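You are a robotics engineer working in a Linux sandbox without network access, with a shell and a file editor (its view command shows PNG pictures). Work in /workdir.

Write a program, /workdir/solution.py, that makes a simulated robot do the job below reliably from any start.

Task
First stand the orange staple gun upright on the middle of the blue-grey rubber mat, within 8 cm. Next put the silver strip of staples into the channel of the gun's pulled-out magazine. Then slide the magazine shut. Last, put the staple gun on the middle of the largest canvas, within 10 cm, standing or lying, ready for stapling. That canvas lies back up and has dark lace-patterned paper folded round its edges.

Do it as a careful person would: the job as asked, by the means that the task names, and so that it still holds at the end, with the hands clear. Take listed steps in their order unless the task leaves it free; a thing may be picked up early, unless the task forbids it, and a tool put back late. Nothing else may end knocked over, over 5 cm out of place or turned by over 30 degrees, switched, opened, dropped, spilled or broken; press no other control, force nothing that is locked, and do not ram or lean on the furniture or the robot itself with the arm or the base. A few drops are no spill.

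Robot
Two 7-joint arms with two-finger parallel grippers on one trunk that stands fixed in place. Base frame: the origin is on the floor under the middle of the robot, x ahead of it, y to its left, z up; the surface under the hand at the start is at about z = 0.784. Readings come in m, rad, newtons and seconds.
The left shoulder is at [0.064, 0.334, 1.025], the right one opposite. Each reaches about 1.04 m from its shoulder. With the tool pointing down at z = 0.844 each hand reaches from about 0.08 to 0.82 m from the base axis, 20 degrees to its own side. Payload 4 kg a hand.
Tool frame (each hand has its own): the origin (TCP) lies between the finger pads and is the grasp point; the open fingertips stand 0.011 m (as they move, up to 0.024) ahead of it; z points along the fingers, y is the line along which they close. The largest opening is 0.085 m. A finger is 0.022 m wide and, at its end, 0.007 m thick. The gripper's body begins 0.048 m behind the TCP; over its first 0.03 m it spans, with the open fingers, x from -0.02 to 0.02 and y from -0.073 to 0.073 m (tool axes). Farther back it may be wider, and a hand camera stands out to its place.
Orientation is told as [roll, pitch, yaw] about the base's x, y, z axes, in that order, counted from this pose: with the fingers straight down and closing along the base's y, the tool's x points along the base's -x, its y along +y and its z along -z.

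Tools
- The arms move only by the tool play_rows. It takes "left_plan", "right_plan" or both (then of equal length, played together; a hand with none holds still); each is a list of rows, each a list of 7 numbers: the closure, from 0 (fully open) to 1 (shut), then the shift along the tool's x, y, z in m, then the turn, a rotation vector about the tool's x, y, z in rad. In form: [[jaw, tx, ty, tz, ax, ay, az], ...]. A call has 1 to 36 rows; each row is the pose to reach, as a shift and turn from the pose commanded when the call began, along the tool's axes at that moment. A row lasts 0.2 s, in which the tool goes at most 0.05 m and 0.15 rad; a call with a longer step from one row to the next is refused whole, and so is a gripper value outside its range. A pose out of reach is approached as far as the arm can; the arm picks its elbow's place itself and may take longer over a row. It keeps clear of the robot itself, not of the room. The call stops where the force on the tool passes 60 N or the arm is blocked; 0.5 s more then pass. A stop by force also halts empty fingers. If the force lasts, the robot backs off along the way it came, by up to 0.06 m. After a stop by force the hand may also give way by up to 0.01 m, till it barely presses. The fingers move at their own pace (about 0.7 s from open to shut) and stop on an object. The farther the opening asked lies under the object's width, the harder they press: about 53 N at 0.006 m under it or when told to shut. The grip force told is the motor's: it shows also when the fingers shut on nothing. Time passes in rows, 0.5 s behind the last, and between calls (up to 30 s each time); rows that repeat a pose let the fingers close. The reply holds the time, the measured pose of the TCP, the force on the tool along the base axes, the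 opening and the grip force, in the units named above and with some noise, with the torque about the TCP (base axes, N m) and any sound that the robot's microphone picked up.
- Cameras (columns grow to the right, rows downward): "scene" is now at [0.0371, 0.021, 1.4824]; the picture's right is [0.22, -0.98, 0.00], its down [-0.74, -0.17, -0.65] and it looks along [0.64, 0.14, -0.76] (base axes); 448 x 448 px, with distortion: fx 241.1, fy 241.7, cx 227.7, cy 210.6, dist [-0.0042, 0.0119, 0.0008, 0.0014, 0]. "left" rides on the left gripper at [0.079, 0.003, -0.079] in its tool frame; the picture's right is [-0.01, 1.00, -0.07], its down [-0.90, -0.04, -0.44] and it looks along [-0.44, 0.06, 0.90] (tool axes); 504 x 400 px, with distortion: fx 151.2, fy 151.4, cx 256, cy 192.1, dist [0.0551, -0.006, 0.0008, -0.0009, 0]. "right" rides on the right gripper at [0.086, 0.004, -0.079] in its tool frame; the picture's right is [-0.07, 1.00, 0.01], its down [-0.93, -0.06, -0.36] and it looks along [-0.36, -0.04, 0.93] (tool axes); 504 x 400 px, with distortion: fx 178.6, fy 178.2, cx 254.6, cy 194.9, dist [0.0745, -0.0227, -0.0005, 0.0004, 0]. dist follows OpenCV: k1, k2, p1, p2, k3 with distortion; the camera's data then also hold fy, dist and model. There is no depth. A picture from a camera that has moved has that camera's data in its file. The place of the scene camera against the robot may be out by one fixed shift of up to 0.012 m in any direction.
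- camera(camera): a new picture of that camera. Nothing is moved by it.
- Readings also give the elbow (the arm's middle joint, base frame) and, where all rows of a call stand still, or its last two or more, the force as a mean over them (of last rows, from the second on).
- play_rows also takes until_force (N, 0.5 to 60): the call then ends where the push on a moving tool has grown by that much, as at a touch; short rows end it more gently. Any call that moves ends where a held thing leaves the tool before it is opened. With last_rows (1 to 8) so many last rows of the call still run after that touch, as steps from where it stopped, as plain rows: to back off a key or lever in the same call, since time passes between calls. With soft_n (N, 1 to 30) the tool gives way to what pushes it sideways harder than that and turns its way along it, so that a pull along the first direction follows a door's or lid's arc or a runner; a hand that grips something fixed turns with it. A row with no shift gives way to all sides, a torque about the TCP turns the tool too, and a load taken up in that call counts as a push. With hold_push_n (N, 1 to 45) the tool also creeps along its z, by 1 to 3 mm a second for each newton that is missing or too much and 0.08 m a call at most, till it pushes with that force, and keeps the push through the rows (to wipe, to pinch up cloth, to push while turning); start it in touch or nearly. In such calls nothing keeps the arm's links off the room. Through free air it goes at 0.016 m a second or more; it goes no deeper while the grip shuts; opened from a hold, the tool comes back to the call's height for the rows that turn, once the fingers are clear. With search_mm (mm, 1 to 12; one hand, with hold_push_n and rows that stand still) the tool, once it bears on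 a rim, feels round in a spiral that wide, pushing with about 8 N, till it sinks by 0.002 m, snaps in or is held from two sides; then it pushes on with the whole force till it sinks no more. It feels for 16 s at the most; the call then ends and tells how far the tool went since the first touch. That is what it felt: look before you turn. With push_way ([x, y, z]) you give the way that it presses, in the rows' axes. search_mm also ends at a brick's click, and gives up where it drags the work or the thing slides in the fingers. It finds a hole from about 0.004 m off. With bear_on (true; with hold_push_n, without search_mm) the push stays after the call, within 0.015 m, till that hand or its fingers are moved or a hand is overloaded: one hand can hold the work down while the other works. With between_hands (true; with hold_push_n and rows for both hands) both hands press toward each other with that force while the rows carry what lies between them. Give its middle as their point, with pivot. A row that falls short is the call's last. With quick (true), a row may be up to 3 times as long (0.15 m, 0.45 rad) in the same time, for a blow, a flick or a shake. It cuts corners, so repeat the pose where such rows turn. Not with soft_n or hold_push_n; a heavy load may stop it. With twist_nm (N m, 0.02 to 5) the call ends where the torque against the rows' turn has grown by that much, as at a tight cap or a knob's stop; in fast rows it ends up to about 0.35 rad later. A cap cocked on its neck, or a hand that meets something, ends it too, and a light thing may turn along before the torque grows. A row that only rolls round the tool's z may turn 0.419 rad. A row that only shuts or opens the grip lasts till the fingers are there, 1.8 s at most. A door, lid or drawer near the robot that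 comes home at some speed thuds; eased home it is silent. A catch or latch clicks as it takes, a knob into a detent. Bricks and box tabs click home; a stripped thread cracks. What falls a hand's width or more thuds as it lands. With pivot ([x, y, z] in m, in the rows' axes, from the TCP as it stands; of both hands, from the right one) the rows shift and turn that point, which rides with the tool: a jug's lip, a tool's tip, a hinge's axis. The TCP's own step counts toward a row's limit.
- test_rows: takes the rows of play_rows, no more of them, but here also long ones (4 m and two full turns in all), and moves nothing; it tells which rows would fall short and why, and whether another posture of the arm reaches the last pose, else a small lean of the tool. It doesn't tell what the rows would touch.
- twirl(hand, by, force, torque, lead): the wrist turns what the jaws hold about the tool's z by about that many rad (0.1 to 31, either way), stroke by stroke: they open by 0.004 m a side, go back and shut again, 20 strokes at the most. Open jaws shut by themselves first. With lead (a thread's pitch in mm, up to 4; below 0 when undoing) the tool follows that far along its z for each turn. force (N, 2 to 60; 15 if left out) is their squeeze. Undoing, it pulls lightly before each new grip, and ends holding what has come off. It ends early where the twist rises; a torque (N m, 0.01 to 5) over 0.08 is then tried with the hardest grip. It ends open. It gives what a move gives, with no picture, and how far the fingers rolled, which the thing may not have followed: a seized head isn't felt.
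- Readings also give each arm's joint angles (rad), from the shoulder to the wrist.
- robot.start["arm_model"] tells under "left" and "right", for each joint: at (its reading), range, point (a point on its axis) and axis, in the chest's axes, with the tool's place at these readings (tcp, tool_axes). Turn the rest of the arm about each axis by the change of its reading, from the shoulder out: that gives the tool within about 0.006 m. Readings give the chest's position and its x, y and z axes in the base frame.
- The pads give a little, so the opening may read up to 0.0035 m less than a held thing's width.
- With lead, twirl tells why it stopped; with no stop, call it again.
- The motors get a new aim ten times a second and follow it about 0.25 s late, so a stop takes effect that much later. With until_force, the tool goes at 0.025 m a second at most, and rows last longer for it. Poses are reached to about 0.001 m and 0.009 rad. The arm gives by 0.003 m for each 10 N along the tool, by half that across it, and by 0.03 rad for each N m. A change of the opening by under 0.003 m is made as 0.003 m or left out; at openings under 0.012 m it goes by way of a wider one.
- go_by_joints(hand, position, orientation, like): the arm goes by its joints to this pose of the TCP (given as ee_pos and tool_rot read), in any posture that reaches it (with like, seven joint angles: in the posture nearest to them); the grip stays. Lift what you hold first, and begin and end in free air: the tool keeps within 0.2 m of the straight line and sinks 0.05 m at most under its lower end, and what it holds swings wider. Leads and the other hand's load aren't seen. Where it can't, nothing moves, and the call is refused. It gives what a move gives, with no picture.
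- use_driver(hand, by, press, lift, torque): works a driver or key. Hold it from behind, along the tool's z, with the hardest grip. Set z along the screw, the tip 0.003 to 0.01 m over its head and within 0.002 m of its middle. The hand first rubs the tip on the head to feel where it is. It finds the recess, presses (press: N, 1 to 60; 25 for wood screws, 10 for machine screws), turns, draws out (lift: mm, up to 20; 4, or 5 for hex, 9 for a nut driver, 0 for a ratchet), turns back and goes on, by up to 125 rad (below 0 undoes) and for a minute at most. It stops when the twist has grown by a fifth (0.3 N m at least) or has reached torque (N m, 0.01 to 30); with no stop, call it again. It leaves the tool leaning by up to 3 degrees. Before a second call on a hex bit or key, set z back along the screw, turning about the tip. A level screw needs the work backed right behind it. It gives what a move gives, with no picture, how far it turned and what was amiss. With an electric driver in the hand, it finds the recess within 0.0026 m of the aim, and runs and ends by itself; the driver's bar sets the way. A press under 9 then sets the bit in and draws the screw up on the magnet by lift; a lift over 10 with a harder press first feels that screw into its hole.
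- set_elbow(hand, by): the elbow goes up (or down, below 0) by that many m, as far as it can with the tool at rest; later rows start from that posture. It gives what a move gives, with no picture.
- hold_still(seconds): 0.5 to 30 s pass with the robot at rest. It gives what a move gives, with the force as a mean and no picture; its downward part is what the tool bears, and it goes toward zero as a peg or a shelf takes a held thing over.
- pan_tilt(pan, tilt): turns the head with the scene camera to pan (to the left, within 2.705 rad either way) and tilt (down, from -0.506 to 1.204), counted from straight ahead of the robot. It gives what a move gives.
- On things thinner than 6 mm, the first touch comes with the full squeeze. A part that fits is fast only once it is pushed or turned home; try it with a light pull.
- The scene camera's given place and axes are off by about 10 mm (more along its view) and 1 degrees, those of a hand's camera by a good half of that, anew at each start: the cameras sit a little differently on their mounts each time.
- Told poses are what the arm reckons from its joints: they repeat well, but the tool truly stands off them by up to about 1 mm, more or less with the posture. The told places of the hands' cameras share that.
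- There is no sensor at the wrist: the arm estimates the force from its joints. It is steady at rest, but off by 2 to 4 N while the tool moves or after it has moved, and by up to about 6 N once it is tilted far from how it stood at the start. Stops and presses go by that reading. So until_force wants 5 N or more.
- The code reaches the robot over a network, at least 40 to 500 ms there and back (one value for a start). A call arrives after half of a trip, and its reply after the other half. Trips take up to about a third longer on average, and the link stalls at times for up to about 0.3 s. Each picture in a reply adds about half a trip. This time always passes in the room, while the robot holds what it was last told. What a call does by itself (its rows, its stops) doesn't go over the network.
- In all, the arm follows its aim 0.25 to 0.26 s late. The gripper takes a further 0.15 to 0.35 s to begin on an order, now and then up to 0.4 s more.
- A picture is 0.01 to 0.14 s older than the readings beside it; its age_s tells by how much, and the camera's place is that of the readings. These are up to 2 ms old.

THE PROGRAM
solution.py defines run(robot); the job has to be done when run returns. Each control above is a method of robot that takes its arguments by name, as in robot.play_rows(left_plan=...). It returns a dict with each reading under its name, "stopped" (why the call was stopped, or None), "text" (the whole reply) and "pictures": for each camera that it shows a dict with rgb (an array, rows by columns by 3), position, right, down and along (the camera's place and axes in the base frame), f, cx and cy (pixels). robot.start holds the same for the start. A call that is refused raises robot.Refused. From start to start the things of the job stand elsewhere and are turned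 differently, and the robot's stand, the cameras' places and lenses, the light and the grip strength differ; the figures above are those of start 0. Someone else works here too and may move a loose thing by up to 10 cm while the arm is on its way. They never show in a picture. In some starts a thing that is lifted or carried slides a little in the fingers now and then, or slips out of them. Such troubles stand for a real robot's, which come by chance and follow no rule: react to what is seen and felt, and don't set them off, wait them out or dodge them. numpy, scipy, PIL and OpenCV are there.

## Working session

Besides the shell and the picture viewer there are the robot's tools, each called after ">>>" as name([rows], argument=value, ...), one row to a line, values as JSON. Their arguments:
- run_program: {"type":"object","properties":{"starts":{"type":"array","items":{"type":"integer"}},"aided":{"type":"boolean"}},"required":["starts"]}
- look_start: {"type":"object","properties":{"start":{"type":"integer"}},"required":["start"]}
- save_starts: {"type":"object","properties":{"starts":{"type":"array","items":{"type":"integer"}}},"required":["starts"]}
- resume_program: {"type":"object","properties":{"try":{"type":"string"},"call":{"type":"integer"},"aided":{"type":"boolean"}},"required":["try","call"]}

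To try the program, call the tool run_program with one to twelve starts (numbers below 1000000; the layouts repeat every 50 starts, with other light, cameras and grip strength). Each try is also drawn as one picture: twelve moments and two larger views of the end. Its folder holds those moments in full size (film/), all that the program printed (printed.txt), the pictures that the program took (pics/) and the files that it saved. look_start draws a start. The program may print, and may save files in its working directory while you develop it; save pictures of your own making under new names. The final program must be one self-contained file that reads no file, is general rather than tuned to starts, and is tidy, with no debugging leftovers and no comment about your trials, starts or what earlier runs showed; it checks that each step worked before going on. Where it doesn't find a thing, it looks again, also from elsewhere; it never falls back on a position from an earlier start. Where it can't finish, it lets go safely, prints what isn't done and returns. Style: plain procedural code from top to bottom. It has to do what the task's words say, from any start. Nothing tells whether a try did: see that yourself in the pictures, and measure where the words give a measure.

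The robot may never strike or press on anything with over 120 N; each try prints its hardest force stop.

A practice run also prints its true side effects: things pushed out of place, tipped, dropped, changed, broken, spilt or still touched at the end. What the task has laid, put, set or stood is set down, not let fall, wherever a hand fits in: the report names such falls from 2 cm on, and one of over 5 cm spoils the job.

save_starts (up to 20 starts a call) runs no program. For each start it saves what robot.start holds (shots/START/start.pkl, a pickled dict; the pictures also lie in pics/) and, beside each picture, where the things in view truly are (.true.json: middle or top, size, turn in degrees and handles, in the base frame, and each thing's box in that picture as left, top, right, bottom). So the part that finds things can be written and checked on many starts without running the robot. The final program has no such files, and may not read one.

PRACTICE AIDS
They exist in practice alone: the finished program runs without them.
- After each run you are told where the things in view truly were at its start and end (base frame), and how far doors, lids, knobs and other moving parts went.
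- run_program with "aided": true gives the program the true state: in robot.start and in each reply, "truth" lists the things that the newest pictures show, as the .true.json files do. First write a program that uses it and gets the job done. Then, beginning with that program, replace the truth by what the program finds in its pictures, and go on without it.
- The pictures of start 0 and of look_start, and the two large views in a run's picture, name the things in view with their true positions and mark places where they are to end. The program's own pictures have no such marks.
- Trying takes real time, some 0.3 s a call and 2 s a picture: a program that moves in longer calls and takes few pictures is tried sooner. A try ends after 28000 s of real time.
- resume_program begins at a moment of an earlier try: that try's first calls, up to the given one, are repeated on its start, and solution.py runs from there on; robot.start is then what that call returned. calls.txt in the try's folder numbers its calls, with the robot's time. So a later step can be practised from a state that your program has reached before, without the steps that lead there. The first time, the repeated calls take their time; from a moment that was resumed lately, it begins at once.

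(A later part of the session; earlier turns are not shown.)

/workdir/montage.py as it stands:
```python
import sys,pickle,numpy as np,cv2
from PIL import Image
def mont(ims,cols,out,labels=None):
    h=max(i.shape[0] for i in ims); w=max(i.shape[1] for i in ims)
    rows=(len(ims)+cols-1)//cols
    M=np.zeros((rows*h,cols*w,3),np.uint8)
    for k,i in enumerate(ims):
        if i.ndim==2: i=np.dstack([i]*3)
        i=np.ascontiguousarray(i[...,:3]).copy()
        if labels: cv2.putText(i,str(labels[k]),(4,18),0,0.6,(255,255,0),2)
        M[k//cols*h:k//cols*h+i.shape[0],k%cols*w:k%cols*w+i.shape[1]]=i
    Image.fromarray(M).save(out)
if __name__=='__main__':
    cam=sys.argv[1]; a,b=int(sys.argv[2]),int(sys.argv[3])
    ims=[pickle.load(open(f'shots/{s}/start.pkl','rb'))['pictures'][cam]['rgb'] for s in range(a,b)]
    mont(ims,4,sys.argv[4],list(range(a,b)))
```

```bash
cd /workdir && cat p1.py p2.py
```

```text
# ---------------------------------------------------------------- finding the gun
# A gun pose is (origin, frame): the middle of its sole, and as columns the directions
# to its rear, to its side and to its top. Outlines are (rearward, upward, half thickness).

BODY = np.array([(-65, 17, 13), (93, 17, 13), (94, 36, 13), (86, 51, 13), (70, 68, 11.5), (50, 82, 10), (25, 97, 8),
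                 (0, 108.5, 7), (-23, 115, 7), (-59, 117, 10), (-72, 116, 11), (-86, 109, 11), (-94, 59, 13.5),
                 (-73, 54.5, 13.5)]) / 1000
HOLE = np.array([(-52, 58, 13), (-40, 47, 13), (53, 46.5, 13), (50, 54, 9), (41, 61, 10), (19, 74, 11), (-2, 83, 10),
                 (-15, 87, 9), (-40, 88, 10), (-48, 83, 13)]) / 1000
LEVER = np.array([(-57, 117, 10), (-34, 135, 10), (8, 146, 10), (63, 151, 10), (97, 146, 10), (92, 131, 10),
                  (60, 134, 10), (10, 128, 10), (-25, 115, 10)]) / 1000
NOSE = np.array([(-92, 2, 12), (-62, 2, 12), (-72, 53, 12), (-94, 57, 12)]) / 1000
HEAD = BODY[-5:]
GUN_MIDDLE = np.array([0.0, 0.0, 0.0595])


def faces(outline):
    return np.array([outline[:, [0, 2, 1]] * [1, side, 1] for side in (1, -1)])


def prism(view, pose, outlines):
    """Mask of a slab of the gun whose faces have these outlines."""
    mask = np.zeros(view["free"].shape, np.uint8)
    rings = [np.round(np.clip(project(view, at(pose, faces(o))), -3000, 3000) * 8).astype(np.int32) for o in outlines]
    for side in (0, 1):
        cv2.fillPoly(mask, [ring[side] for ring in rings], 1, shift=3)
    for a, b in rings:
        for quad in np.stack([a, np.roll(a, 1, 0), np.roll(b, 1, 0), b], 1):
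            cv2.fillPoly(mask, [quad], 1, shift=3)
    return mask > 0


def signed_distance(mask):
    inside, outside = (cv2.distanceTransform(m.astype(np.uint8), cv2.DIST_L2, 5) for m in (mask, ~mask))
    return np.clip(np.where(mask, 0.5 - inside, outside - 0.5), -300, 300)


def read(image, pixels):
    return map_coordinates(image, [pixels[..., 1], pixels[..., 0]], order=1, mode="nearest")


def mark_orange(view):
    """Adds the orange patches of the picture to the view."""
    rgb = blur(view["rgb"].astype(np.float32), 0.7)
    red, green = rgb[..., 0] + 10, rgb[..., 1] + 10
    cast = np.clip(np.median(red / green), 0.8, 1.2)
    excess = red - np.minimum(green * cast, 265)
    share = excess / red
    near, about = (cv2.dilate(excess, np.ones((n, n))) for n in (5, 41))
    mask = (share > 0.14) & (excess > 0.4 * about) | (red > 230) & (red - green > 30) & (excess > 20)
    mask = mask & (excess > 0.45 * near) | (share > 0.5) & (excess > 30) & (excess > 0.25 * about)
    _, labels = cv2.connectedComponents(mask.astype(np.uint8), connectivity=4)
    strong = np.bincount(labels.ravel(), ((share > 0.36) & (excess > 45) & mask).ravel())
    view["patches"] = labels * (strong > 3 + 0.03 * np.bincount(labels.ravel()))[labels]
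    view["orange"] = view["patches"] > 0
    view["to_orange"] = blur(signed_distance(view["orange"]), 0.8)
    view["clear"] = (view["free"] > 0) & ((rgb[..., 0] < 240) | view["orange"])


def gun_shape(view, pose):
    """Where the gun would show orange."""
    shape = prism(view, pose, [BODY, HOLE])
    eye = within(pose, view["pos"])
    if eye[2] > 0.12:
        shape &= ~prism(view, pose, [LEVER])
    if eye[0] < -0.095:
        shape = shape & ~prism(view, pose, [NOSE]) | prism(view, pose, [HEAD])
    return shape


def gun_match(view, pose):
    """Overlap, 0 to 1, of the gun in this pose with the orange patches that it touches."""
    shape, clear = gun_shape(view, pose), view["clear"]
    touched = np.bincount(view["patches"][shape], minlength=view["patches"].max() + 1) > 0
    orange = touched[view["patches"]] & view["orange"]
    return np.count_nonzero(shape & orange & clear) / (np.count_nonzero((shape | orange) & clear) + 20)


def fit_gun(view, guess, leeway, pivot=GUN_MIDDLE):
    """Fits the gun's silhouette. leeway: how far it may shift along, and turn about, its own axes."""
    rings = [ring for outline in (BODY, HOLE) for ring in faces(outline)]
    rim = np.concatenate([np.linspace(a, b, int(norm(a - b) / 0.004) + 1, endpoint=False)
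                          for ring in rings for a, b in zip(ring, np.roll(ring, 1, 0))]
                         + [faces(BODY)[0] * [1, k, 1] for k in np.linspace(-0.7, 0.7, 7)])
    inner = np.pad(shrink(view["clear"], 5)[3:-3, 3:-3], 3).astype(np.float32)

    def pose(x):
        frame = guess[1] @ turn(x[3:])
        return at(guess, pivot + x[:3]) - frame @ pivot, frame

    def misfit(change):
        gaps = read(view["to_orange"], project(view, at(pose(x + change), rim[used])))
        return np.r_[weight * gaps, (x + change) / leeway]

    x = np.zeros(6)
    for scale in (30, 15, 8, 4, 2, 1.5, 1.5):
        cover = cv2.blur(gun_shape(view, pose(x)).astype(np.float32), (3, 3))
        pixels = project(view, at(pose(x), rim))
        used = (np.abs(read(cover, pixels) - 0.55) < 0.38) & (read(inner, pixels) > 0.9)
        if used.sum() < 10:
            break
        weight = 0.5 / np.sqrt(scale) / np.hypot(1, (read(view["to_orange"], pixels[used]) / scale) ** 2)
        x = x + least_squares(misfit, np.zeros(6), x_scale=[0.01] * 3 + [0.1] * 3, max_nfev=6).x
    return pose(x), gun_match(view, pose(x))


def stands(pose):
    return pose[1][2, 2] > 0.9


def fit_resting_gun(view, guess):
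    standing, lying = [0.05, 0.05, 0.002, 0.01, 0.01, 0.3], [0.05, 0.004, 0.05, 0.05, 0.5, 0.04]
    return fit_gun(view, guess, standing if stands(guess) else lying)


def orange_patches(view, least):
    """The pixels of the largest orange patches, the largest first."""
    sizes = np.bincount(view["patches"].ravel())
    return [np.argwhere(view["patches"] == label)[::3, ::-1]
            for label in 1 + np.argsort(-sizes[1:])[:3] if sizes[label] >= least]


def search_gun(view, table):
    """The gun as it lies or stands in a picture from above, and how well that matches."""
    guesses = []
    for pixels in orange_patches(view, 60):
        area = np.maximum(-rays(view, pixels)[:, 2], 0.3) ** -3.0
        for side in (1, -1, 0):
            if side:
                middle = np.average(on_level(view, pixels, table + 0.016), 0, area)
            else:
                middle = on_level(view, pixels.mean(0), table + 0.063)
            for angle in np.radians(np.arange(0, 360, 20)):
                frame = axes(side * np.cross(heading(angle), Z) if side else Z, heading(angle))
                pose = middle - frame @ [-0.01, 0, 0.058], frame
                guesses.append((gun_match(view, pose), side, pose))
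    guesses.sort(key=lambda g: -g[0])
    fits = [fit_resting_gun(view, g[2]) for side in (1, -1, 0) for g in [g for g in guesses if g[1] == side][:3]]
    return max(fits, key=lambda fit: fit[1], default=(None, 0.0))


# ---------------------------------------------------------------- finding the mat, the canvas and the strip

MAT_EDGES = [(0.155, 0.075, 1)]
CANVAS_EDGES = [(0.113, 0.113, 1), (0.147, 0.147, -1)]
WALL_TOP = 0.011


def slopes(image):
    return [cv2.Sobel(image, -1, dx, 1 - dx, scale=1 / 8) for dx in (1, 0)]


def line_kernel(size, step, start, end):
    """Filter that averages along a line whose ends are given from the kernel's middle."""
    kernel = np.zeros((size, size), np.uint8)
    a, b = (tuple(int(round(16 * (k / step + size // 2))) for k in p[:2]) for p in (start, end))
    cv2.line(kernel, a, b, 255, 1, cv2.LINE_AA, 4)
    return kernel.astype(np.float32) / kernel.sum()


def sides(half_length, half_width, angle):
    """(outward normal, start, end) of a rectangle's sides about its middle, the long ones first."""
    a, b = heading(angle), heading(angle + np.pi / 2)
    return [(s * n, s * n * out - along, s * n * out + along)
            for n, out, along in ((b, half_width, a * half_length), (a, half_length, b * half_width)) for s in (1, -1)]


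def correlate(image, kernel):
    return cv2.filter2D(image.astype(np.float32), -1, kernel.astype(np.float32), borderType=cv2.BORDER_CONSTANT)


def find_rectangle(views, centre, half, edges, blue):
    """Best place for nested rectangles across whose edges the colour gets warmer (1) or cooler (-1) outward."""
    step = 0.004
    grid = level_grid(centre, half, step)
    total, count = 0.0, 0.0
    for view in views:
        colour = blur(log_colour(view), 1.0)
        warmth, seen = sample(view, colour[..., 0] - blue * colour[..., 2], grid)
        slope, seen = np.array(slopes(blur(warmth, 1.2))), shrink(seen, 5)
        total = total + seen * slope / np.hypot(norm(slope, axis=0), 0.015)
        count = count + seen
    field = total / np.maximum(count, 1)
    size = 2 * int(max(np.hypot(a, b) for a, b, _ in edges) / step) + 5
    best = (None, 0.0, -1.0)
    for angle in np.radians(np.arange(0, 90 if edges[0][0] == edges[0][1] else 180, 2)):
        lines = [(sign * n, norm(p - q), line_kernel(size, step, p, q))
                 for a, b, sign in edges for n, p, q in sides(a, b, angle)]
        score = sum(correlate(field[k], sum(n[k] * length * line for n, length, line in lines)) for k in (0, 1))
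        _, top, _, (col, row) = cv2.minMaxLoc(score / sum(line[1] for line in lines))
        best = max(best, (grid[row, col], angle, top), key=lambda found: found[2])
    return best


def sharp_edges(views, grid):
    """Strength (xx, xy, yy), from 0 to 1, of the sharp edges on a level grid, and where no view sees it."""
    step = norm(grid[0, 1] - grid[0, 0])
    total, weights = 0.0, 0.0
    for view in views:
        grey, seen = sample(view, log_colour(view).mean(-1), grid)
        seen = shrink(seen, 5)
        gx, gy = slopes((blur(grey, 0.0007 / step) - 0.9 * blur(grey, 0.0025 / step)) * 0.001 / step)
        size = np.hypot(gx, gy)
        floor = max(0.008, 5 * np.median(size[seen])) if seen.any() else 1.0
        weight = seen * (0.25 / norm(grid - view["pos"], axis=-1)) ** 3
        total = total + weight * np.array([gx * gx, gx * gy, gy * gy]) / (size ** 2 + floor ** 2)
        weights = weights + weight
    return total / (weights + 0.05), weights == 0


def strip_scores(edges, unseen, step, angle):
    """How much each place looks like a speckled bar of the strip's size that lies by itself at this angle."""
    a, b = heading(angle), heading(angle + np.pi / 2)
    across, lengthwise = (np.tensordot([n[0] ** 2, 2 * n[0] * n[1], n[1] ** 2], edges, 1) for n in (b, a))

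    def mean_on(image, *lines):
        kernels = [line_kernel(2 * int(0.055 / step) + 1, 1000 * step, u0 * a + w0 * b, u1 * a + w1 * b)
                   for u0, w0, u1, w1 in lines]
        return correlate(image, np.mean(kernels, 0))

    flanks = mean_on(across, (-30, 5.6, 30, 5.6), (-30, -5.6, 30, -5.6))
    ends = np.minimum(*(mean_on(lengthwise, (u, -5.6, u, 5.6)) for u in (-30, 30)))
    speckle = mean_on(lengthwise, *((-27, w, 27, w) for w in (-3, 0, 3)))
    streak = mean_on(across, (-27, 0, 27, 0))
    beyond = np.max([mean_on(across + 0.4 * unseen, (u, w, u + 16, w)) for u in (-52, 36) for w in (-5.6, 5.6)], 0)
    beside = mean_on(across + lengthwise, (-30, 18, 30, 18), (-30, -18, 30, -18))
    return 1.45 * flanks + 0.6 * ends + 1.5 * speckle - 0.9 * streak - 1.2 * beyond - 1.5 * beside


def find_strips(views, centre, half, count=1):
    """The likeliest places of the strip about centre, each as (middle of its top, angle, score)."""
    step = 0.0012 if half > 0.1 else 0.0008
    angles = np.radians(np.arange(0, 180, 4 if half > 0.1 else 2))
    grid = level_grid(centre, half + 0.055, step)
    edges, unseen = sharp_edges(views, grid)
    scores = np.array([strip_scores(edges, unseen, step, angle) for angle in angles])
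    best = scores.max(0)
    best[np.abs(grid - centre).max(-1) > half] = -1
    found = []
    for _ in range(count):
        _, top, _, (col, row) = cv2.minMaxLoc(best)
        found.append((grid[row, col], angles[scores[:, row, col].argmax()], top))
        cv2.circle(best, (col, row), int(0.035 / step), -1, -1)
    return found


def along_channel(view, gun, start, end, height, across):
    """Brightness on a level band of the standing gun: the rows run across it, the columns are 1 mm apart."""
    u, w = np.meshgrid(np.arange(start, end, 0.001), across)
    return sample(view, log_colour(view).mean(-1), at(gun, np.stack([u, w, 0 * u + height], -1)))


def centre_on_channel(view, gun, reach, swing):
    """The gun's pose, shifted and swung so that the bright wall tops and the dark cap line up, and a score."""
    step = 0.0001
    across = np.arange(-300, 301) * step
    shifts = np.arange(-reach, reach, step)
    best = (gun, -9.0)
    for angle in np.arange(-swing, swing + 1e-4, 0.004):
        frame = axes(Z, turn(angle * Z) @ gun[1][:, 0])
        pose = at(gun, [0.17, 0, 0]) - 0.17 * frame[:, 0], frame
        grey, seen = along_channel(view, pose, 0.112, 0.186, WALL_TOP, across)
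        ridge = gaussian_filter(grey, (4, 1.5)) - gaussian_filter(grey, (15, 1.5))
        walls = (np.tanh(ridge / 0.12) * seen).sum(1) / (seen.sum(1) + 8)
        grey, seen = along_channel(view, pose, 0.193, 0.202, 0.02, across)
        cap = (np.tanh(gaussian_filter(grey, (5, 1), (1, 0)) / 0.02) * seen).mean(1)
        score = sum(np.interp(shifts + side * 0.0078, across, walls)
                    + 0.5 * side * np.interp(shifts + side * 0.0117, across, cap) for side in (1, -1))
        if score.max() > best[1]:
            best = (pose[0] + shifts[score.argmax()] * frame[:, 1], frame), score.max()
    return best


def speckle_in_channel(view, gun):
    """How speckled the channel's middle is from wall to wall: staples are, its bare floor is not."""
    grey, _ = along_channel(view, gun, 0.118, 0.184, WALL_TOP, np.arange(-0.004, 0.0041, 0.0005))
    fine = gaussian_filter(grey, (1, 0.5)) - gaussian_filter(grey, (1, 2.5))
    return min(np.median(np.abs(half)) for half in np.array_split(fine, 2))


def find_clutter(views, centre):
    """Points about centre where the views show something that is unlike the table top."""
    grid = level_grid(centre, 0.3, 0.005)
    votes, count = 0, 0
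    for view in views:
        colour, seen = sample(view, blur(log_colour(view), 1.5), grid)
        if seen.any():
            change = colour - np.median(colour[seen], 0)
            votes = votes + (seen & ((change.mean(-1) < -0.6) | (np.ptp(change, axis=-1) > 0.6)))
            count = count + seen
    return grid[shrink(votes > 0.6 * count, 2)]
```

```bash
cd /workdir && cat p3.py
```

```text
# ---------------------------------------------------------------- moving and looking
# rig holds the robot, its newest readings, and all that has been found out so far.
# A posture is (position, axes, joint angles).

FINGERTIP = 0.024
WRIST = np.array([0.0, 0.0, -0.31])
SHOULDER = np.array([0.064, -0.334, 1.025])
HOME = {"left": ([0.33, 0.52, 1.02], axes(-Z, X), [0.6, 0.07, 0.0, 1.88, 0.0, 1.2, 0.6]),
        "right": ([0.42, -0.34, 1.02], axes(-Z, X), [0.0, 0.16, 0.0, 1.77, 0.0, 1.21, 0.0])}
OUT_OF_SIDE_GRIP = [([0.7, -0.2, 1.1], axes(X, [0, -0.91, 0.42]), [0.39, 0.55, 0.02, 2.15, -0.4, -1.15, -0.98]),
                    ([0.65, -0.34, 1.08], axes([1, 0, -1], [1, -1, 1]), [-0.07, 0.21, -0.05, 1.81, 0.0, 0.33, -0.56])]
ELBOW_OUT = ([0.5, -0.36, 1.05], axes(-Z, Y), [-0.8, 0.65, -1.34, 1.43, 0.63, 1.55, 1.07])
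BEFORE_NOSE_JOINTS = [-0.8, 1.45, -1.55, 2.0, 0.87, 0.52, 0.77]


class Setback(Exception):
    """A step didn't work out."""


def require(condition, complaint):
    if not condition:
        raise Setback(complaint)


def hand(rig, side):
    tool = Rotation.from_euler("xyz", rig.now[side + "_tool_rot"]).as_matrix() @ DOWN
    return np.array(rig.now[side + "_ee_pos"]), tool


def play(rig, side, shift=0 * Z, spin=0 * Z, step=0.04, **stop):
    """Shifts and turns a hand along the base's axes. Returns why it was stopped, or None."""
    count = min(36, 1 + int(max(norm(shift) / step, norm(spin) / 0.13)))
    whole = (np.array([shift, spin]) @ hand(rig, side)[1]).ravel()
    rows = [[rig.jaw[side]] + (whole * k / count).tolist() for k in range(1, count + 1)]
    rig.now = rig.robot.play_rows(**{side + "_plan": rows}, **stop)
    if rig.trail[side] and (rig.now[side + "_opening"] < 0.004 or "left the tool" in str(rig.now["stopped"])):
        rig.trail[side] = []
        raise Setback(f"the {side} hand lost its hold")
    return rig.now["stopped"]


def move(rig, side, position, tool, step=0.04, slack=0.012):
    """Goes straight to a pose through free air, rolling the way round that the wrist allows."""
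    here, now = hand(rig, side)
    spin = turn_of(tool @ now.T)
    roll = spin @ now[:, 2]
    if abs(roll) > max(0.5, 0.9 * norm(spin)) and abs(rig.now[side + "_joint angles"][6] + roll) > np.pi + 0.1:
        spin *= 1 - 2 * np.pi / norm(spin)
    if rig.trail[side]:
        rig.trail[side].append((here, now))
    require(not play(rig, side, position - here, spin, step), f"the {side} hand ran into something")
    here, now = hand(rig, side)
    require(max(norm(position - here), 0.15 * norm(turn_of(tool @ now.T))) < slack, f"the {side} hand fell short")


def settle(rig, side, position, tool):
    """Goes to a pose as exactly as the arm can."""
    for _ in range(5):
        move(rig, side, position, tool, step=0.01)
        here, now = hand(rig, side)
        if norm(position - here) < 0.0005 and norm(turn_of(tool @ now.T)) < 0.008:
            break


def touch(rig, side, shift, force, step):
    """Moves by shift until something is in the way, and returns whether it was. A touch has to be felt twice."""
    goal = hand(rig, side)[0] + shift
    left_to_go = np.inf
    for _ in range(8):
        if not play(rig, side, goal - hand(rig, side)[0], step=step, until_force=force):
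            return False
        before, left_to_go = left_to_go, (goal - hand(rig, side)[0]) @ unit(shift)
        if before - left_to_go < 0.0012:
            break
    return True


def rise(rig, side):
    """Lifts a hand above all that stands on the table."""
    lack = rig.table + 0.21 - hand(rig, side)[0][2]
    if lack > 0.005:
        play(rig, side, lack * Z)


def travel(rig, side, position, tool):
    """Goes up, across and down to a pose."""
    rise(rig, side)
    move(rig, side, position + max(0.0, rig.table + 0.21 - position[2]) * Z, tool)
    move(rig, side, position, tool)


def by_joints(rig, side, position, tool, joints):
    angles = Rotation.from_matrix(tool @ DOWN).as_euler("xyz")
    rig.now = rig.robot.go_by_joints(hand=side, position=np.array(position).tolist(), orientation=angles.tolist(),
                                     like=joints)
    require(not rig.now["stopped"], f"the {side} arm ran into something")


def go_home(rig, side):
    rise(rig, side)
    position, tool = hand(rig, side)
    if side == "right" and tool[2, 2] > -0.6 and tool[2, 0] < 0.7:
        move(rig, side, np.array([min(position[0], 0.7), max(position[1], -0.02), rig.table + 0.28]), tool, slack=1)
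        for posture in OUT_OF_SIDE_GRIP:
            by_joints(rig, side, *posture)
    elif side == "right" and tool[2, 2] > -0.6:
        by_joints(rig, side, *ELBOW_OUT)
    if norm(position - HOME[side][0]) > 0.005:
        by_joints(rig, side, *HOME[side])


def set_jaws(rig, side, closure):
    rig.jaw[side], rig.trail[side] = closure, []
    play(rig, side)


def grasp(rig, side):
    """Shuts the jaws and returns the width that they hold. From here on the hand's trail is kept."""
    set_jaws(rig, side, 1.0)
    require(rig.now[side + "_opening"] > 0.004, f"the {side} hand shut on nothing")
    rig.trail[side] = [hand(rig, side)]
    return rig.now[side + "_opening"]


def release(rig, side):
    """Opens the jaws just enough, and draws the hand straight back."""
    spare = 0.009 if side == "left" else 0.02
    set_jaws(rig, side, max(0.0, 1 - (rig.now[side + "_opening"] + spare) / 0.085))
    play(rig, side, -0.06 * hand(rig, side)[1][:, 2], step=0.015)


def let_go(rig, side):
    """Takes what a hand holds back the way it came, sets it down, and takes the hand out of the way."""
    if rig.trail[side]:
        for pose in rig.trail[side][:0:-1]:
            move(rig, side, *pose, step=0.02, slack=1)
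        touch(rig, side, -0.08 * Z, 7, 0.003)
    if hand(rig, side)[0][2] < rig.table + 0.17:
        release(rig, side)
    go_home(rig, side)


def picture(rig, camera):
    rig.now = rig.robot.hold_still(seconds=0.5)
    view = corrected(make_view(rig.robot.camera(camera=camera)["pictures"][camera]), rig.error[camera])
    if camera != "scene":
        view["free"] = past_gripper(view, *hand(rig, camera), rig.now[camera + "_opening"])
    mark_orange(view)
    return view


def look_at(rig, side, spot, distance, facing, tilt):
    """A hand's picture of a spot on the table, from a distance, facing and tilted by so many degrees."""
    ahead, tilt = heading(np.radians(facing)), np.radians(tilt)
    tool = axes(np.sin(tilt) * ahead - np.cos(tilt) * Z, ahead)
    rig.jaw[side] = 0.0
    move(rig, side, flat(spot) + rig.table * Z - tool @ [0.08 - 0.14 * distance, 0, distance - 0.08], tool, slack=1)
    return picture(rig, side)


# ---------------------------------------------------------------- finding the things

SURVEY = {"left": [((0.45, 0.12), 0.32, -80, 15), ((0.42, 0.30), 0.20, -80, 0), ((0.36, 0.25), 0.25, 0, -15),
                   ((0.58, 0.25), 0.28, 0, 30), ((0.45, 0.20), 0.20, 90, -10), ((0.42, 0.36), 0.28, 90, 20)],
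          "right": [((0.52, -0.14), 0.30, 80, 20), ((0.61, -0.23), 0.30, 0, 30), ((0.47, -0.31), 0.20, 0, -15),
                    ((0.49, -0.17), 0.20, -60, -10), ((0.49, -0.23), 0.28, -80, 12)]}


def survey(rig):
    """Looks over the table with each hand, which also tells how its camera sits and how high the table is."""
    for side in HOME:
        by_joints(rig, side, *HOME[side])
    views, heights = [], []
    for side, looks in SURVEY.items():
        taken = [look_at(rig, side, *look) for look in looks]
        error, height, agreeing = calibrate(taken, rig.table)
        require(agreeing > 40, f"the {side} camera shows too little of the table")
        rig.error[side] = rig.error[side] + error
        views += [corrected(view, error) for view in taken]
        heights.append(height)
        go_home(rig, side)
    rig.table, rig.views = np.mean(heights), views


def in_reach(spot):
    return np.clip(spot, [0.35, -0.5, 0], [1.0, 0.3, 2])


def find_gun(rig):
    """Looks for the gun from above, at what shows orange to the scene camera. Returns the view that shows it."""
    rig.now = rig.robot.pan_tilt(pan=-0.1, tilt=0.9)
    scene = picture(rig, "scene")
    spots = [on_level(scene, pixels.mean(0), rig.table + 0.04) for pixels in orange_patches(scene, 20)]
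    for (facing, tilt), spot in product(((0, 12), (0, 32), (-50, 25), (60, 25)), spots):
        view = look_at(rig, "right", in_reach(spot), 0.38, facing, tilt if spot[0] < 0.7 else 35)
        gun, match = search_gun(view, rig.table)
        if match > 0.76:
            rig.gun = gun
            return view
    raise Setback("the staple gun can't be found")


def find_flat_thing(rig, name, views, spots, height, edges, blue, least):
    """(middle, angle) of a flat rectangle: from the views at hand, else from new looks round the spots."""
    level = (rig.table + height) * Z
    for spot, facing in product(spots, (15, -25)):
        if not views:
            views = [look_at(rig, "right", in_reach(spot), 0.42, facing, 35)]
            spot = find_rectangle(views, flat(spot) + level, 0.45, edges, blue)[0]
            views = [look_at(rig, "right", in_reach(spot), 0.38, facing, 35)]
        middle, angle, score = find_rectangle(views, flat(spot) + level, 0.4, edges, blue)
        if score > least:
            return middle, angle
        views = []
    raise Setback(f"the {name} can't be found")


def find_mat(rig, views):
    spots = np.array([[0.47, 0.02, 0], [0.5, 0.25, 0], [0.55, -0.3, 0]])
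    rig.mat = find_flat_thing(rig, "mat", views, spots, 0.006, MAT_EDGES, 1.0, 0.5)


def find_canvas(rig):
    spots = np.array([[0.83, 0.02, 0], [0.8, -0.25, 0], [0.8, 0.25, 0]])
    rig.canvas = find_flat_thing(rig, "canvas", [], spots, 0.014, CANVAS_EDGES, 1.3, 0.4)


def likely_strips(rig, views, centre, half):
    found = find_strips(views, flat(centre) + (rig.table + STRIP_HEIGHT) * Z, half, 3)
    return [(middle, heading(angle)) for middle, angle, score in found if score > 0.45]


# ---------------------------------------------------------------- carrying the gun
# A grip is the pose of the right tool in the gun's own axes.

HANDLE_GRIP = np.array([0.008, 0.013, 0.09]), axes(-Y, [-0.906, 0, 0.423])
HEAD_GRIP = np.array([-0.068, 0.0, 0.065]), axes([0.927, 0, -0.375], Z)


def upright(origin, angle):
    return origin, axes(Z, heading(angle))


def gap(points, gun, start, end):
    """Least level distance from points to a stretch of the gun's length."""
    local = within((gun[0], axes(Z, gun[1][:, 0])), np.reshape(points, (-1, 3)))
    return np.hypot(local[:, 0] - np.clip(local[:, 0], start, end), local[:, 1]).min(initial=1.0)


def room_at_strip(gun, middle, way):
    """How far the left hand stays from the standing gun as it takes the strip with its camera toward way."""
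    side = np.cross(Z, way)
    body = middle + np.array([0.035 * side, -0.035 * side, -0.01 * way, 0.085 * way])
    tips = middle + np.array([0.025 * way, -0.025 * way, 0.015 * side, -0.015 * side])
    return min(gap(body, gun, -0.09, 0.09) - 0.05, gap(tips, gun, 0.0, 0.2) - 0.022)


def place_on_mat(rig):
    """A pose near the mat's middle, magazine to the left, that both arms reach and that leaves room round it."""
    middle, angle = rig.mat
    clutter = find_clutter(rig.views, middle + 0.1 * Y)
    clutter = clutter[norm(within(rig.gun, clutter) - [0.06, 0, 0.04], axis=1) > 0.19]

    def worth(gun):
        strips = [max(room_at_strip(gun, spot, way), room_at_strip(gun, spot, -way)) for spot, way in rig.strips[:1]]
        room = min(strips + [0.03]) + min(0.03, gap(clutter, gun, -0.1, 0.24) - 0.02)
        cramp = max(0, 0.067 - at(gun, [0, 0.323, 0])[0]) + max(0, 0.32 - norm(at(gun, [-0.4, 0, 0.19]) - SHOULDER))
        return 3 * room - 2 * cramp - 0.5 * norm(at(gun, [0.015, 0, 0]) - middle) - 0.06 * abs(gun[1][0, 0])

    offsets = [d for d in level_grid(0 * Z, 0.05, 0.01).reshape(-1, 3)
               if norm(d) < 0.051 and abs(d @ heading(angle + np.pi / 2)) < 0.045]
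    return max((upright(middle + d, a) for d, a in product(offsets, np.radians(range(70, 101, 5)))), key=worth)


def place_on_canvas(rig, grip):
    """A pose on the canvas's middle, turned toward a diagonal so that the gun fits inside the frame."""
    middle, angle = rig.canvas
    outward = azimuth(middle - SHOULDER)
    facing = max(outward + np.radians(range(-20, 21, 5)),
                 key=lambda a: min(0.9, abs(np.sin(2 * (a - angle)))) - 0.5 * abs(a - outward))
    origin, frame = upright(flat(middle) + rig.table * Z, facing - azimuth(grip[1][:, 2]))
    beyond = max(0.0, norm(at(compose((origin, frame), grip), WRIST) - SHOULDER) - 0.68)
    return origin - 0.006 * frame[:, 0] - beyond * heading(outward), frame


def come_up_to_gun(rig, grip, short, closure):
    """Brings the right hand just short of a grip, and makes sure that the gun is still there."""
    rig.jaw["right"] = closure
    for _ in range(3):
        position, tool = compose(rig.gun, grip)
        move(rig, "right", position - short * tool[:, 2], tool)
        rig.gun, match = fit_resting_gun(picture(rig, "right"), rig.gun)
        require(match > 0.75, "the gun is no longer where it was seen")
        if norm(at(rig.gun, grip[0]) - position) < 0.004:
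            break


def grip_gun(rig, grip):
    blocked = touch(rig, "right", at(rig.gun, grip[0]) - hand(rig, "right")[0], 10, 0.005)
    require(not blocked or norm(at(rig.gun, grip[0]) - hand(rig, "right")[0]) < 0.004, "the fingers met something")
    require(0.022 < grasp(rig, "right") < 0.032, "the fingers didn't get round the gun")
    rig.grip = grip


def held_gun(rig):
    return compose(hand(rig, "right"), inverse(rig.grip))


def check_grip(rig, camera):
    """Looks how the gun sits in the fingers now. Returns whether it has stayed put."""
    leeway = [0.008, 0.008, 0.003, 0.15, 0.08, 0.15] if camera == "right" else [0.005, 0.002, 0.005, 0.01, 0.3, 0.01]
    before = held_gun(rig)
    gun, match = fit_gun(picture(rig, camera), before, leeway, at(rig.grip, [0, 0, 0.005]))
    if match < 0.6:
        return True
    rig.grip = compose(inverse(gun), hand(rig, "right"))
    return norm(gun[0] - before[0]) < 0.006 and norm(turn_of(gun[1] @ before[1].T)) < 0.06


def carry_to(rig, pose, camera, step=0.03):
    """Brings the held gun to a pose, making up for any sliding in the fingers."""
    for _ in range(3):
        move(rig, "right", *compose(pose, rig.grip), step=step)
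        if check_grip(rig, camera):
            break


def set_gun_down(rig, place):
    require(touch(rig, "right", (place[0][2] - 0.015 - held_gun(rig)[0][2]) * Z, 7, 0.003), "nothing bears the gun")
    guess = held_gun(rig)
    release(rig, "right")
    rig.gun, match = fit_resting_gun(picture(rig, "right"), guess)
    require(match > 0.7, "the gun didn't stay standing")


def handle_grip(gun):
    """The grip on the handle from whichever side lies up."""
    side = np.sign(gun[1][2, 1])
    return HANDLE_GRIP[0] * [1, side, 1], axes(-side * Y, side * HANDLE_GRIP[1][:, 0])


def stand_up_by_handle(rig, place):
    """Takes the lying gun by its handle, rolls it upright and stands it at a place."""
    come_up_to_gun(rig, handle_grip(rig.gun), 0.045, 0.48)
    grip_gun(rig, handle_grip(rig.gun))
    play(rig, "right", 0.04 * Z, step=0.02)
    check_grip(rig, "right")
    frame = axes(Z, np.sign(rig.gun[1][2, 1]) * Y)
    carry_to(rig, (np.array([0.505, -0.19, rig.table + 0.04]), turn(np.pi / 4 * Y) @ frame), "right")
    carry_to(rig, (np.array([0.563, max(-0.11, place[0][1] - 0.11), rig.table + 0.045]), frame), "right")
    carry_to(rig, (flat(place[0]) + (rig.table + 0.04) * Z, place[1]), "right")
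    set_gun_down(rig, place)


def come_up_to_head(rig):
    require(unit(flat(rig.gun[0] - SHOULDER)) @ rig.gun[1][:, 0] > 0, "the gun's head is turned away")
    position, tool = compose(rig.gun, HEAD_GRIP)
    by_joints(rig, "right", *ELBOW_OUT)
    by_joints(rig, "right", position - 0.12 * tool[:, 2] + 0.05 * Z, tool, BEFORE_NOSE_JOINTS)
    come_up_to_gun(rig, HEAD_GRIP, 0.07, 0.2)


def watch(rig, goal):
    """Poses the left hand so that it sees the gun from the side all the way to a goal. Returns its view."""
    eye = np.array([np.clip(goal[0] - 0.22, 0.4, 0.68), max(rig.gun[0][1], goal[1]) + 0.3, rig.table + 0.36])
    ahead = flat(0.8 * goal + 0.2 * rig.gun[0] - eye)
    tool = axes(0.8 * ahead - 0.33 * Z, ahead)
    rise(rig, "left")
    rig.jaw["left"] = 0.0
    move(rig, "left", eye - tool @ [0.08, 0, -0.08], tool, slack=1)
    return picture(rig, "left")


def carry_by_head(rig, place):
    """Carries the gun, held by its head, to a place. Its tail is kept high, since the tail sinks if it slides."""
    start, tail_up = held_gun(rig), turn(-0.2 * Y)
    swing = turn_of(place[1] @ start[1].T)[2]
    for share in (0.0, 0.35, 0.7, 1.0):
        origin = flat(start[0] + share * (place[0] - start[0])) + (rig.table + 0.058) * Z
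        _, frame = upright(origin, azimuth(start[1][:, 0]) + share * swing)
        carry_to(rig, (origin, frame @ tail_up), "left", step=0.02)
        if share and rig.now["right_elbow"][2] > 1.06:
            rig.now = rig.robot.set_elbow(hand="right", by=1.03 - rig.now["right_elbow"][2])
    carry_to(rig, (flat(place[0]) + (rig.table + 0.03) * Z, place[1]), "left", step=0.01)
    set_gun_down(rig, place)


# ---------------------------------------------------------------- handling the strip

STRIP_HEIGHT = 0.008
STRIP_JUTS = 0.004
OVER_CHANNEL = 0.152


def look_into_channel(rig):
    """Measures the standing gun from behind. Returns whether the strip lies in the channel."""
    rig.jaw["left"] = 0.0
    travel(rig, "left", at(rig.gun, [0.21, 0, 0.2]), axes(-Z, rig.gun[1][:, 0]))
    gun, match = fit_gun(picture(rig, "left"), rig.gun, [0.02, 0.02, 0.001, 0.005, 0.005, 0.05])
    require(match > 0.65, "the gun is no longer where it stood")
    gun = upright(flat(gun[0]) + rig.mat[0][2] * Z, azimuth(gun[1][:, 0]))
    move(rig, "left", at(gun, [0.165, 0, 0.08]), axes(-Z, gun[1][:, 0]))
    view = picture(rig, "left")
    rig.gun, score = centre_on_channel(view, gun, 0.014, 0.06)
    require(score > 1.4, "the open channel doesn't show")
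    return speckle_in_channel(view, rig.gun) > 0.008


def hover_over_strip(rig, middle, way):
    """Closes in on a strip. Returns its middle and direction as seen from just above, or None."""
    def worth(d):
        room = min(room_at_strip(rig.gun, middle + k * rig.gun[1][:, 0], d) for k in (0, 0.05, 0.1, 0.2))
        return min(room, 0.03) + 0.005 * d @ heading(1.0)

    way = max((way, -way), key=worth)
    require(room_at_strip(rig.gun, middle, way) > -0.005, "the strip lies too close to the gun")
    rig.jaw["left"] = 0.68
    travel(rig, "left", middle + 0.1 * Z - 0.01 * way, axes(-Z, way))
    for height in (0.04, None):
        middle, angle, score = find_strips([picture(rig, "left")], middle, 0.02)[0]
        if score < 0.48 or abs(heading(angle) @ way) < 0.9:
            return None
        way = heading(angle) * np.sign(heading(angle) @ way)
        if height:
            move(rig, "left", middle + height * Z, axes(-Z, way))
    return middle, way


def find_strip(rig):
    """Ends just above the strip. Where it isn't found, the hand looks round its last place, then farther."""
    for half in (0.0, 0.16, 0.35):
        if half:
            centre = rig.strips[0][0] if rig.strips and half < 0.2 else at(rig.gun, [0.2, -0.05, 0])
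            rise(rig, "left")
            looks = [(centre + (half - 0.16) * heading(np.radians(a)) / 2, 0.33, a, 10) for a in (90, 10, -70)]
            rig.strips = likely_strips(rig, [look_at(rig, "left", *look) for look in looks], centre, half)
        for guess in rig.strips:
            strip = hover_over_strip(rig, *guess)
            if strip:
                rig.strips = [strip]
                return strip
    raise Setback("the strip of staples can't be found")


def take_strip(rig):
    """Takes the strip by its sides, so that its lower half juts out below the fingertips."""
    middle, way = find_strip(rig)
    tool = axes(-Z, way)
    settle(rig, "left", middle + 0.005 * way + (FINGERTIP + 0.01) * Z, tool)
    require(touch(rig, "left", -0.03 * Z, 6, 0.002), "the table isn't felt under the strip")
    position = hand(rig, "left")[0]
    if abs(position[2] - FINGERTIP - rig.table) < 0.003:
        rig.gun = flat(rig.gun[0]) + (position[2] - FINGERTIP + 0.006) * Z, rig.gun[1]
    settle(rig, "left", position + STRIP_JUTS * Z, tool)
    require(0.0098 < grasp(rig, "left") < 0.0135, "the fingers don't hold the strip by its sides")


def seat_strip(rig):
    """Brings the strip in from behind the magazine, lines it up by sight and lets go once it is in the channel."""
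    position, tool = hand(rig, "left")
    play(rig, "left", (rig.table + 0.067 - position[2]) * Z, step=0.015)
    u, w, height = within(rig.gun, hand(rig, "left")[0])
    if u < 0.23:
        move(rig, "left", at(rig.gun, [0.24, np.clip(w, -0.12, 0.12), height]), tool, step=0.03)
    tool = axes(-Z, rig.gun[1][:, 0])
    move(rig, "left", at(rig.gun, [0.24, 0, height]), tool, step=0.03)
    for aside in (0.0, 0.0, 0.001, -0.001):
        move(rig, "left", at(rig.gun, [OVER_CHANNEL, 0, height]), tool, step=0.02)
        view = picture(rig, "left")
        outline = at(hand(rig, "left"), list(product((-0.04, 0.03), (-0.0065, 0.0065), (0.02, 0.028))))
        cv2.fillConvexPoly(view["free"], cv2.convexHull(np.round(project(view, outline)).astype(np.int32)), 0)
        rig.gun, score = centre_on_channel(view, rig.gun, 0.005, 0.0)
        require(score > 1.1, "the channel doesn't show under the strip")
        seat = at(rig.gun, [OVER_CHANNEL, aside, WALL_TOP + FINGERTIP + 0.0005])
        settle(rig, "left", seat + (STRIP_JUTS + 0.002) * Z, tool)
        touch(rig, "left", seat - hand(rig, "left")[0], 7, 0.001)
        if hand(rig, "left")[0][2] < seat[2] + 0.0012:
            return release(rig, "left")
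    raise Setback("the strip doesn't sink into the channel")


# ---------------------------------------------------------------- the job

def stand_gun_on_mat(rig):
    for _ in range(3):
        view = find_gun(rig)
        if stands(rig.gun):
            find_mat(rig, [view])
            if norm(flat(rig.gun[0] - rig.mat[0])) < 0.07 and rig.gun[1][1, 0] > 0.85:
                return go_home(rig, "right")
            come_up_to_head(rig)
            watch(rig, rig.mat[0])
            grip_gun(rig, HEAD_GRIP)
            carry_by_head(rig, place_on_mat(rig))
            go_home(rig, "left")
        else:
            require(rig.gun[1][2, 1] > 0, "the gun lies on the side from which the hand can't stand it up")
            stand_up_by_handle(rig, place_on_mat(rig))
        go_home(rig, "right")
    raise Setback("the gun doesn't stand on the middle of the mat")


def load_strip(rig):
    if not look_into_channel(rig):
        take_strip(rig)
        seat_strip(rig)
        require(look_into_channel(rig), "the strip doesn't lie flat in the channel")


def shut_magazine(rig):
    """The right hand holds the gun's head while the left fingertips push the magazine's cap home."""
    come_up_to_head(rig)
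    gun, rear = rig.channel, rig.channel[1][:, 0]
    tool = axes(-0.927 * Z - 0.375 * rear, rear)
    edge = tool @ [-0.011, 0, FINGERTIP]
    rig.jaw["left"] = 1.0
    move(rig, "left", at(gun, [0.215, 0, 0.05]) - edge, tool)
    move(rig, "left", at(gun, [0.215, 0, 0.014]) - edge, tool, step=0.015)
    grip_gun(rig, HEAD_GRIP)
    for end, force in ((0.108, 15), (0.103, 25), (0.095, 45)):
        play(rig, "left", (end - within(gun, hand(rig, "left")[0] + edge)[0]) * rear, step=0.005, until_force=force)
        rig.shut = "click" in rig.now["text"]
        if rig.shut:
            break
    play(rig, "left", 0.06 * rear, step=0.02)
    require(rig.shut, "the magazine didn't click shut")


def put_gun_on_canvas(rig):
    if not rig.trail["right"]:
        find_canvas(rig)
        find_gun(rig)
        if stands(rig.gun):
            come_up_to_head(rig)
            grip_gun(rig, HEAD_GRIP)
    see_canvas(rig, watch(rig, rig.canvas[0]))
    if stands(rig.gun):
        carry_by_head(rig, place_on_canvas(rig, HEAD_GRIP))
    else:
        stand_up_by_handle(rig, place_on_canvas(rig, handle_grip(rig.gun)))
    play(rig, "right", 0.06 * Z - 0.08 * hand(rig, "right")[1][:, 2])
    view = picture(rig, "left")
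    see_canvas(rig, view)
    gun, match = fit_resting_gun(view, rig.gun)
    require(match > 0.6 and norm(flat(gun[0] - rig.canvas[0])) < 0.085, "the gun isn't on the middle of the canvas")


def see_canvas(rig, view):
    middle, angle, score = find_rectangle([view], rig.canvas[0], 0.35, CANVAS_EDGES, 1.3)
    if score > 0.4:
        rig.canvas = middle, angle


def do_job(rig):
    if not rig.views:
        survey(rig)
        rig.strips = likely_strips(rig, rig.views, np.array([0.5, 0.25, 0]), 0.32)
    if not rig.mat:
        find_mat(rig, rig.views)
    if not rig.canvas:
        find_canvas(rig)
        go_home(rig, "right")
    if not rig.shut:
        rig.done = 0
        stand_gun_on_mat(rig)
        rig.done = 1
        load_strip(rig)
        rig.done, rig.channel = 2, rig.gun
        shut_magazine(rig)
        rig.done = 3
    put_gun_on_canvas(rig)


def run(robot):
    rig = SimpleNamespace(robot=robot, now=robot.start, table=0.784, jaw={"left": 0.0, "right": 0.0},
                          trail={"left": [], "right": []}, error=dict.fromkeys(("left", "right", "scene"), np.zeros(6)),
                          views=[], strips=[], mat=None, canvas=None, gun=None, grip=None, shut=False, done=0)
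    steps = ["standing the gun on the mat", "loading the strip", "shutting the magazine", "putting the gun on the canvas"]
    for _ in range(8):
        try:
            return do_job(rig)
        except (Setback, robot.Refused) as why:
            print(f"Setback while {steps[rig.done]}: {why}")
        for side in ("left", "right", "left", "right"):
            try:
                let_go(rig, side)
            except (Setback, robot.Refused) as why:
                print(f"While taking the {side} hand away: {why}")
    print("Not done: " + ", ".join(steps[rig.done:]))
```

```bash
cd /workdir && cat dbg.py ds.py mk.py tr.py
```

```text
import pickle, time, traceback
np.set_printoptions(precision=4, suppress=True, linewidth=220)
def _f(x):
    if isinstance(x, dict): return 'view%s' % x.get('n', '') if 'rgb' in x else 'dict'
    if isinstance(x, (tuple, list)): return '(' + ' '.join(_f(y) for y in x) + ')'
    if isinstance(x, np.ndarray):
        if x.shape == (3, 3): return 'rpy' + str(np.round(Rotation.from_matrix(x).as_euler('xyz', degrees=True), 1))
        return str(x) if x.size < 9 else 'arr%d' % len(x)
    if isinstance(x, float): return '%.4f' % x
    return str(x)
class Spy:
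    def __init__(s, robot): s.r = robot; s.start = robot.start; s.Refused = robot.Refused; s.n = 0; s.last = robot.start; s.stack = []
    def __getattr__(s, name):
        def call(**kw):
            if 'HOOK' in globals(): HOOK(s, name, kw)
            try: r = getattr(s.r, name)(**kw)
            except s.Refused as e: print('REFUSED', name, {k: v for k, v in kw.items() if 'plan' not in k}, e); raise
            s.n += 1
            if name == 'camera':
                d = dict(s.last); d.update(r); d['error'] = dict(s.rig.error); d['table'] = s.rig.table
                pickle.dump(d, open('s%03d_%s.pkl' % (s.n, s.stack[-1] if s.stack else ''), 'wb'))
                if 'truth' in r:
                    t = r['truth']; T = {x['name']: x for x in (t.get('things', t) if isinstance(t, dict) else t)}
                    o = ''
                    if all(k in T for k in ('staple gun', 'staple magazine', 'staple gun lever')):
                        U = unit(T['staple magazine']['axis']); V = unit(np.cross(U, T['staple gun lever']['axis']))
                        o += _f((np.array(T['staple gun']['centre']) - 0.0595 * V, np.column_stack([U, np.cross(V, U), V])))
                    for k in ('strip of staples', 'silicone iron rest', 'large canvas'):
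                        if k in T: o += ' %s %s %s/%s' % (k[:5], T[k]['centre'], T[k]['yaw'], T[k].get('tilt'))
                    print('   %d pic %s TRUE %s' % (s.n, kw['camera'], o))
                return r
            s.last = r
            h = kw.get('hand') or ('left' if 'left_plan' in kw else 'right' if 'right_plan' in kw else None)
            if h and name != 'test_rows':
                print('   %d %s %s t%.0f %s F%s o%.4f/%.0f q%s el%.2f %s %s %s' % (s.n, name[:6], h[0].upper(), r['time_s'], r[h + '_ee_pos'], r[h + '_ft_force'], r[h + '_opening'], r[h + '_finger_force'], np.round(r[h + '_joint angles'], 2), r[h + '_elbow'][2], kw.get('until_force', ''), (r['stopped'] or '')[:70], [x for x in r['text'].split('\n') if 'heard' in x] or ''))
            return r
        return call
def _wrap(name):
    g = globals(); f = g[name]
    def w(*a, **k):
        if a and isinstance(a[0], SimpleNamespace): SPY.rig = a[0]
        SPY.stack.append(name); t = time.process_time()
        try: r = f(*a, **k)
        finally: SPY.stack.pop()
        print('>', '/'.join(SPY.stack[-1:] + [name]), _f(r), '%.1fs' % (time.process_time() - t)); return r
    g[name] = w
for _n in '''survey calibrate search_gun fit_resting_gun find_rectangle find_strips centre_on_channel speckle_in_channel find_gun find_mat find_canvas place_on_mat place_on_canvas
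 come_up_to_gun check_grip set_gun_down watch look_into_channel hover_over_strip find_strip take_strip seat_strip shut_magazine put_gun_on_canvas let_go do_job'''.split(): _wrap(_n)
_fit = fit_gun
def fit_gun(*a, **k):
    r = _fit(*a, **k)
    if SPY.stack[-1] != 'fit_resting_gun': print('> fit', SPY.stack[-1], _f(r), 'guess', _f(a[1]))
    return r
_frg = fit_resting_gun
def fit_resting_gun(view, guess):
    if SPY.stack[-1] != 'search_gun': return _frg(view, guess)
    import io, contextlib
    with contextlib.redirect_stdout(io.StringIO()): return _frg(view, guess)
_run = run
def run(robot):
    global SPY
    SPY = Spy(robot); pickle.dump(robot.start, open('start.pkl', 'wb'))
    try: _run(SPY)
    except Exception: print(traceback.format_exc())
    print('END t', SPY.last['time_s'], 'calls', SPY.n)
    print(' ' * 2600)
import pickle,glob,numpy as np
np.set_printoptions(precision=4, suppress=True, linewidth=200)
def load(run,pat):
    return [pickle.load(open(f,'rb')) for f in sorted(glob.glob(f'{run}/s[0-9]*_{pat}.pkl'))]
def tru(r):
    t=r['truth']; t=t.get('things',t) if isinstance(t,dict) else t
    return {x['name']:x for x in t}
def start(run): return pickle.load(open(run+'/start.pkl','rb'))
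RUNS=sorted(glob.glob('runs/009_start[2456]')+glob.glob('runs/010_*')+glob.glob('runs/011_*'),key=lambda s:int(s.split('start')[1]))
import re,time
exec(open('/workdir/p0.py').read())
def tool_of(r,h): return np.array(r[h+'_ee_pos']),Rotation.from_euler('xyz',r[h+'_tool_rot']).as_matrix()@DOWN
def V(r,err=None,cam=None):
    cam=cam or list(r['pictures'])[0]; v=make_view(r['pictures'][cam])
    if cam!='scene':
        if err is not None: v=corrected(v,err[cam])
        v['tcp'],v['tool']=tool_of(r,cam)
        v['free']=past_gripper(v,v['tcp'],v['tool'],r[cam+'_opening'])
    return v
def table_true(run):
    return tru(start(run))['strip of staples']['foot_top_z'][0]
import os
CAL=pickle.load(open('cal.pkl','rb')) if os.path.exists('cal.pkl') else {}
def gun_t(r):
    T=tru(r)
    U=unit(T['staple magazine']['axis']); W=unit(T['staple gun lever']['axis']); Vv=unit(np.cross(U,W))
    return np.array(T['staple gun']['centre'])-0.0595*Vv,np.column_stack([U,np.cross(Vv,U),Vv])
exec(open('/workdir/p1.py').read())
from montage import mont
def draw_gun(v,pose):
    im=v['rgb'].copy()
    for m,c in ((v['orange'],(0,0,255)),(v['free']>0,(255,255,0)))+(((prism(v,pose,[BODY,HOLE]),(0,255,0)),) if pose else ()):
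        im[m&~shrink(m,3)]=c
    return im
def perr(p,t):
    if p is None: return np.ones(6)*999
    return np.r_[(at(p,GUN_MIDDLE)-at(t,GUN_MIDDLE))@t[1]*1000,np.degrees(turn_of(t[1].T@p[1]))]
exec(open('/workdir/p2.py').read())
def W(f):
    r=pickle.load(open(f,'rb')); v=V(r,r['error']); mark_orange(v); v['r']=r; v['table']=r['table']; return v
def G(pat): return sorted(glob.glob(pat),key=lambda s:[int(x) for x in re.findall(r'\d+',s)])
import sys,glob,pickle,numpy as np,cv2
from montage import mont
out,cols,sc=sys.argv[1],int(sys.argv[2]),float(sys.argv[3]); a=sys.argv[4:]; box=None
if ',' in a[0]: box=list(map(int,a.pop(0).split(',')))
ims=[]
for f in a:
    r=pickle.load(open(f,'rb')); im=(list(r['pictures'].values())[0] if 'pictures' in r else r)['rgb']
    if box: im=im[box[1]:box[3],box[0]:box[2]]
    ims.append(cv2.resize(im,None,fx=sc,fy=sc,interpolation=cv2.INTER_CUBIC if sc>=1 else cv2.INTER_AREA))
mont(ims,cols,out,[f.replace('runs/','').replace('start','')[:-4] for f in a])
import json,glob
def truth(s):
    T={}
    for f in glob.glob(f'/workdir/shots/{s}/pics/*.true.json'):
        for t in json.load(open(f))['things']: T[t['name']]=t
    return T
if __name__=='__main__':
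  import numpy as np
  for s in range(40):
    T=truth(s)
    g=T['staple gun'];m=T['staple magazine'];l=T['staple gun lever'];st=T['strip of staples'];c=T['large canvas'];r=T['silicone iron rest']
    print(s,'G',g['centre'],g['size'],g['tilt'],'mag',round(np.degrees(np.arctan2(m['axis'][1],m['axis'][0]))),m['now'],'lev',l['axis'][2],'| S',st['centre'],st['size'][1],st['yaw'],st['tilt'],'| M',r['centre'][:2],r['yaw'],'| C',c['centre'][:2],c['yaw'],c['size'][0])
```

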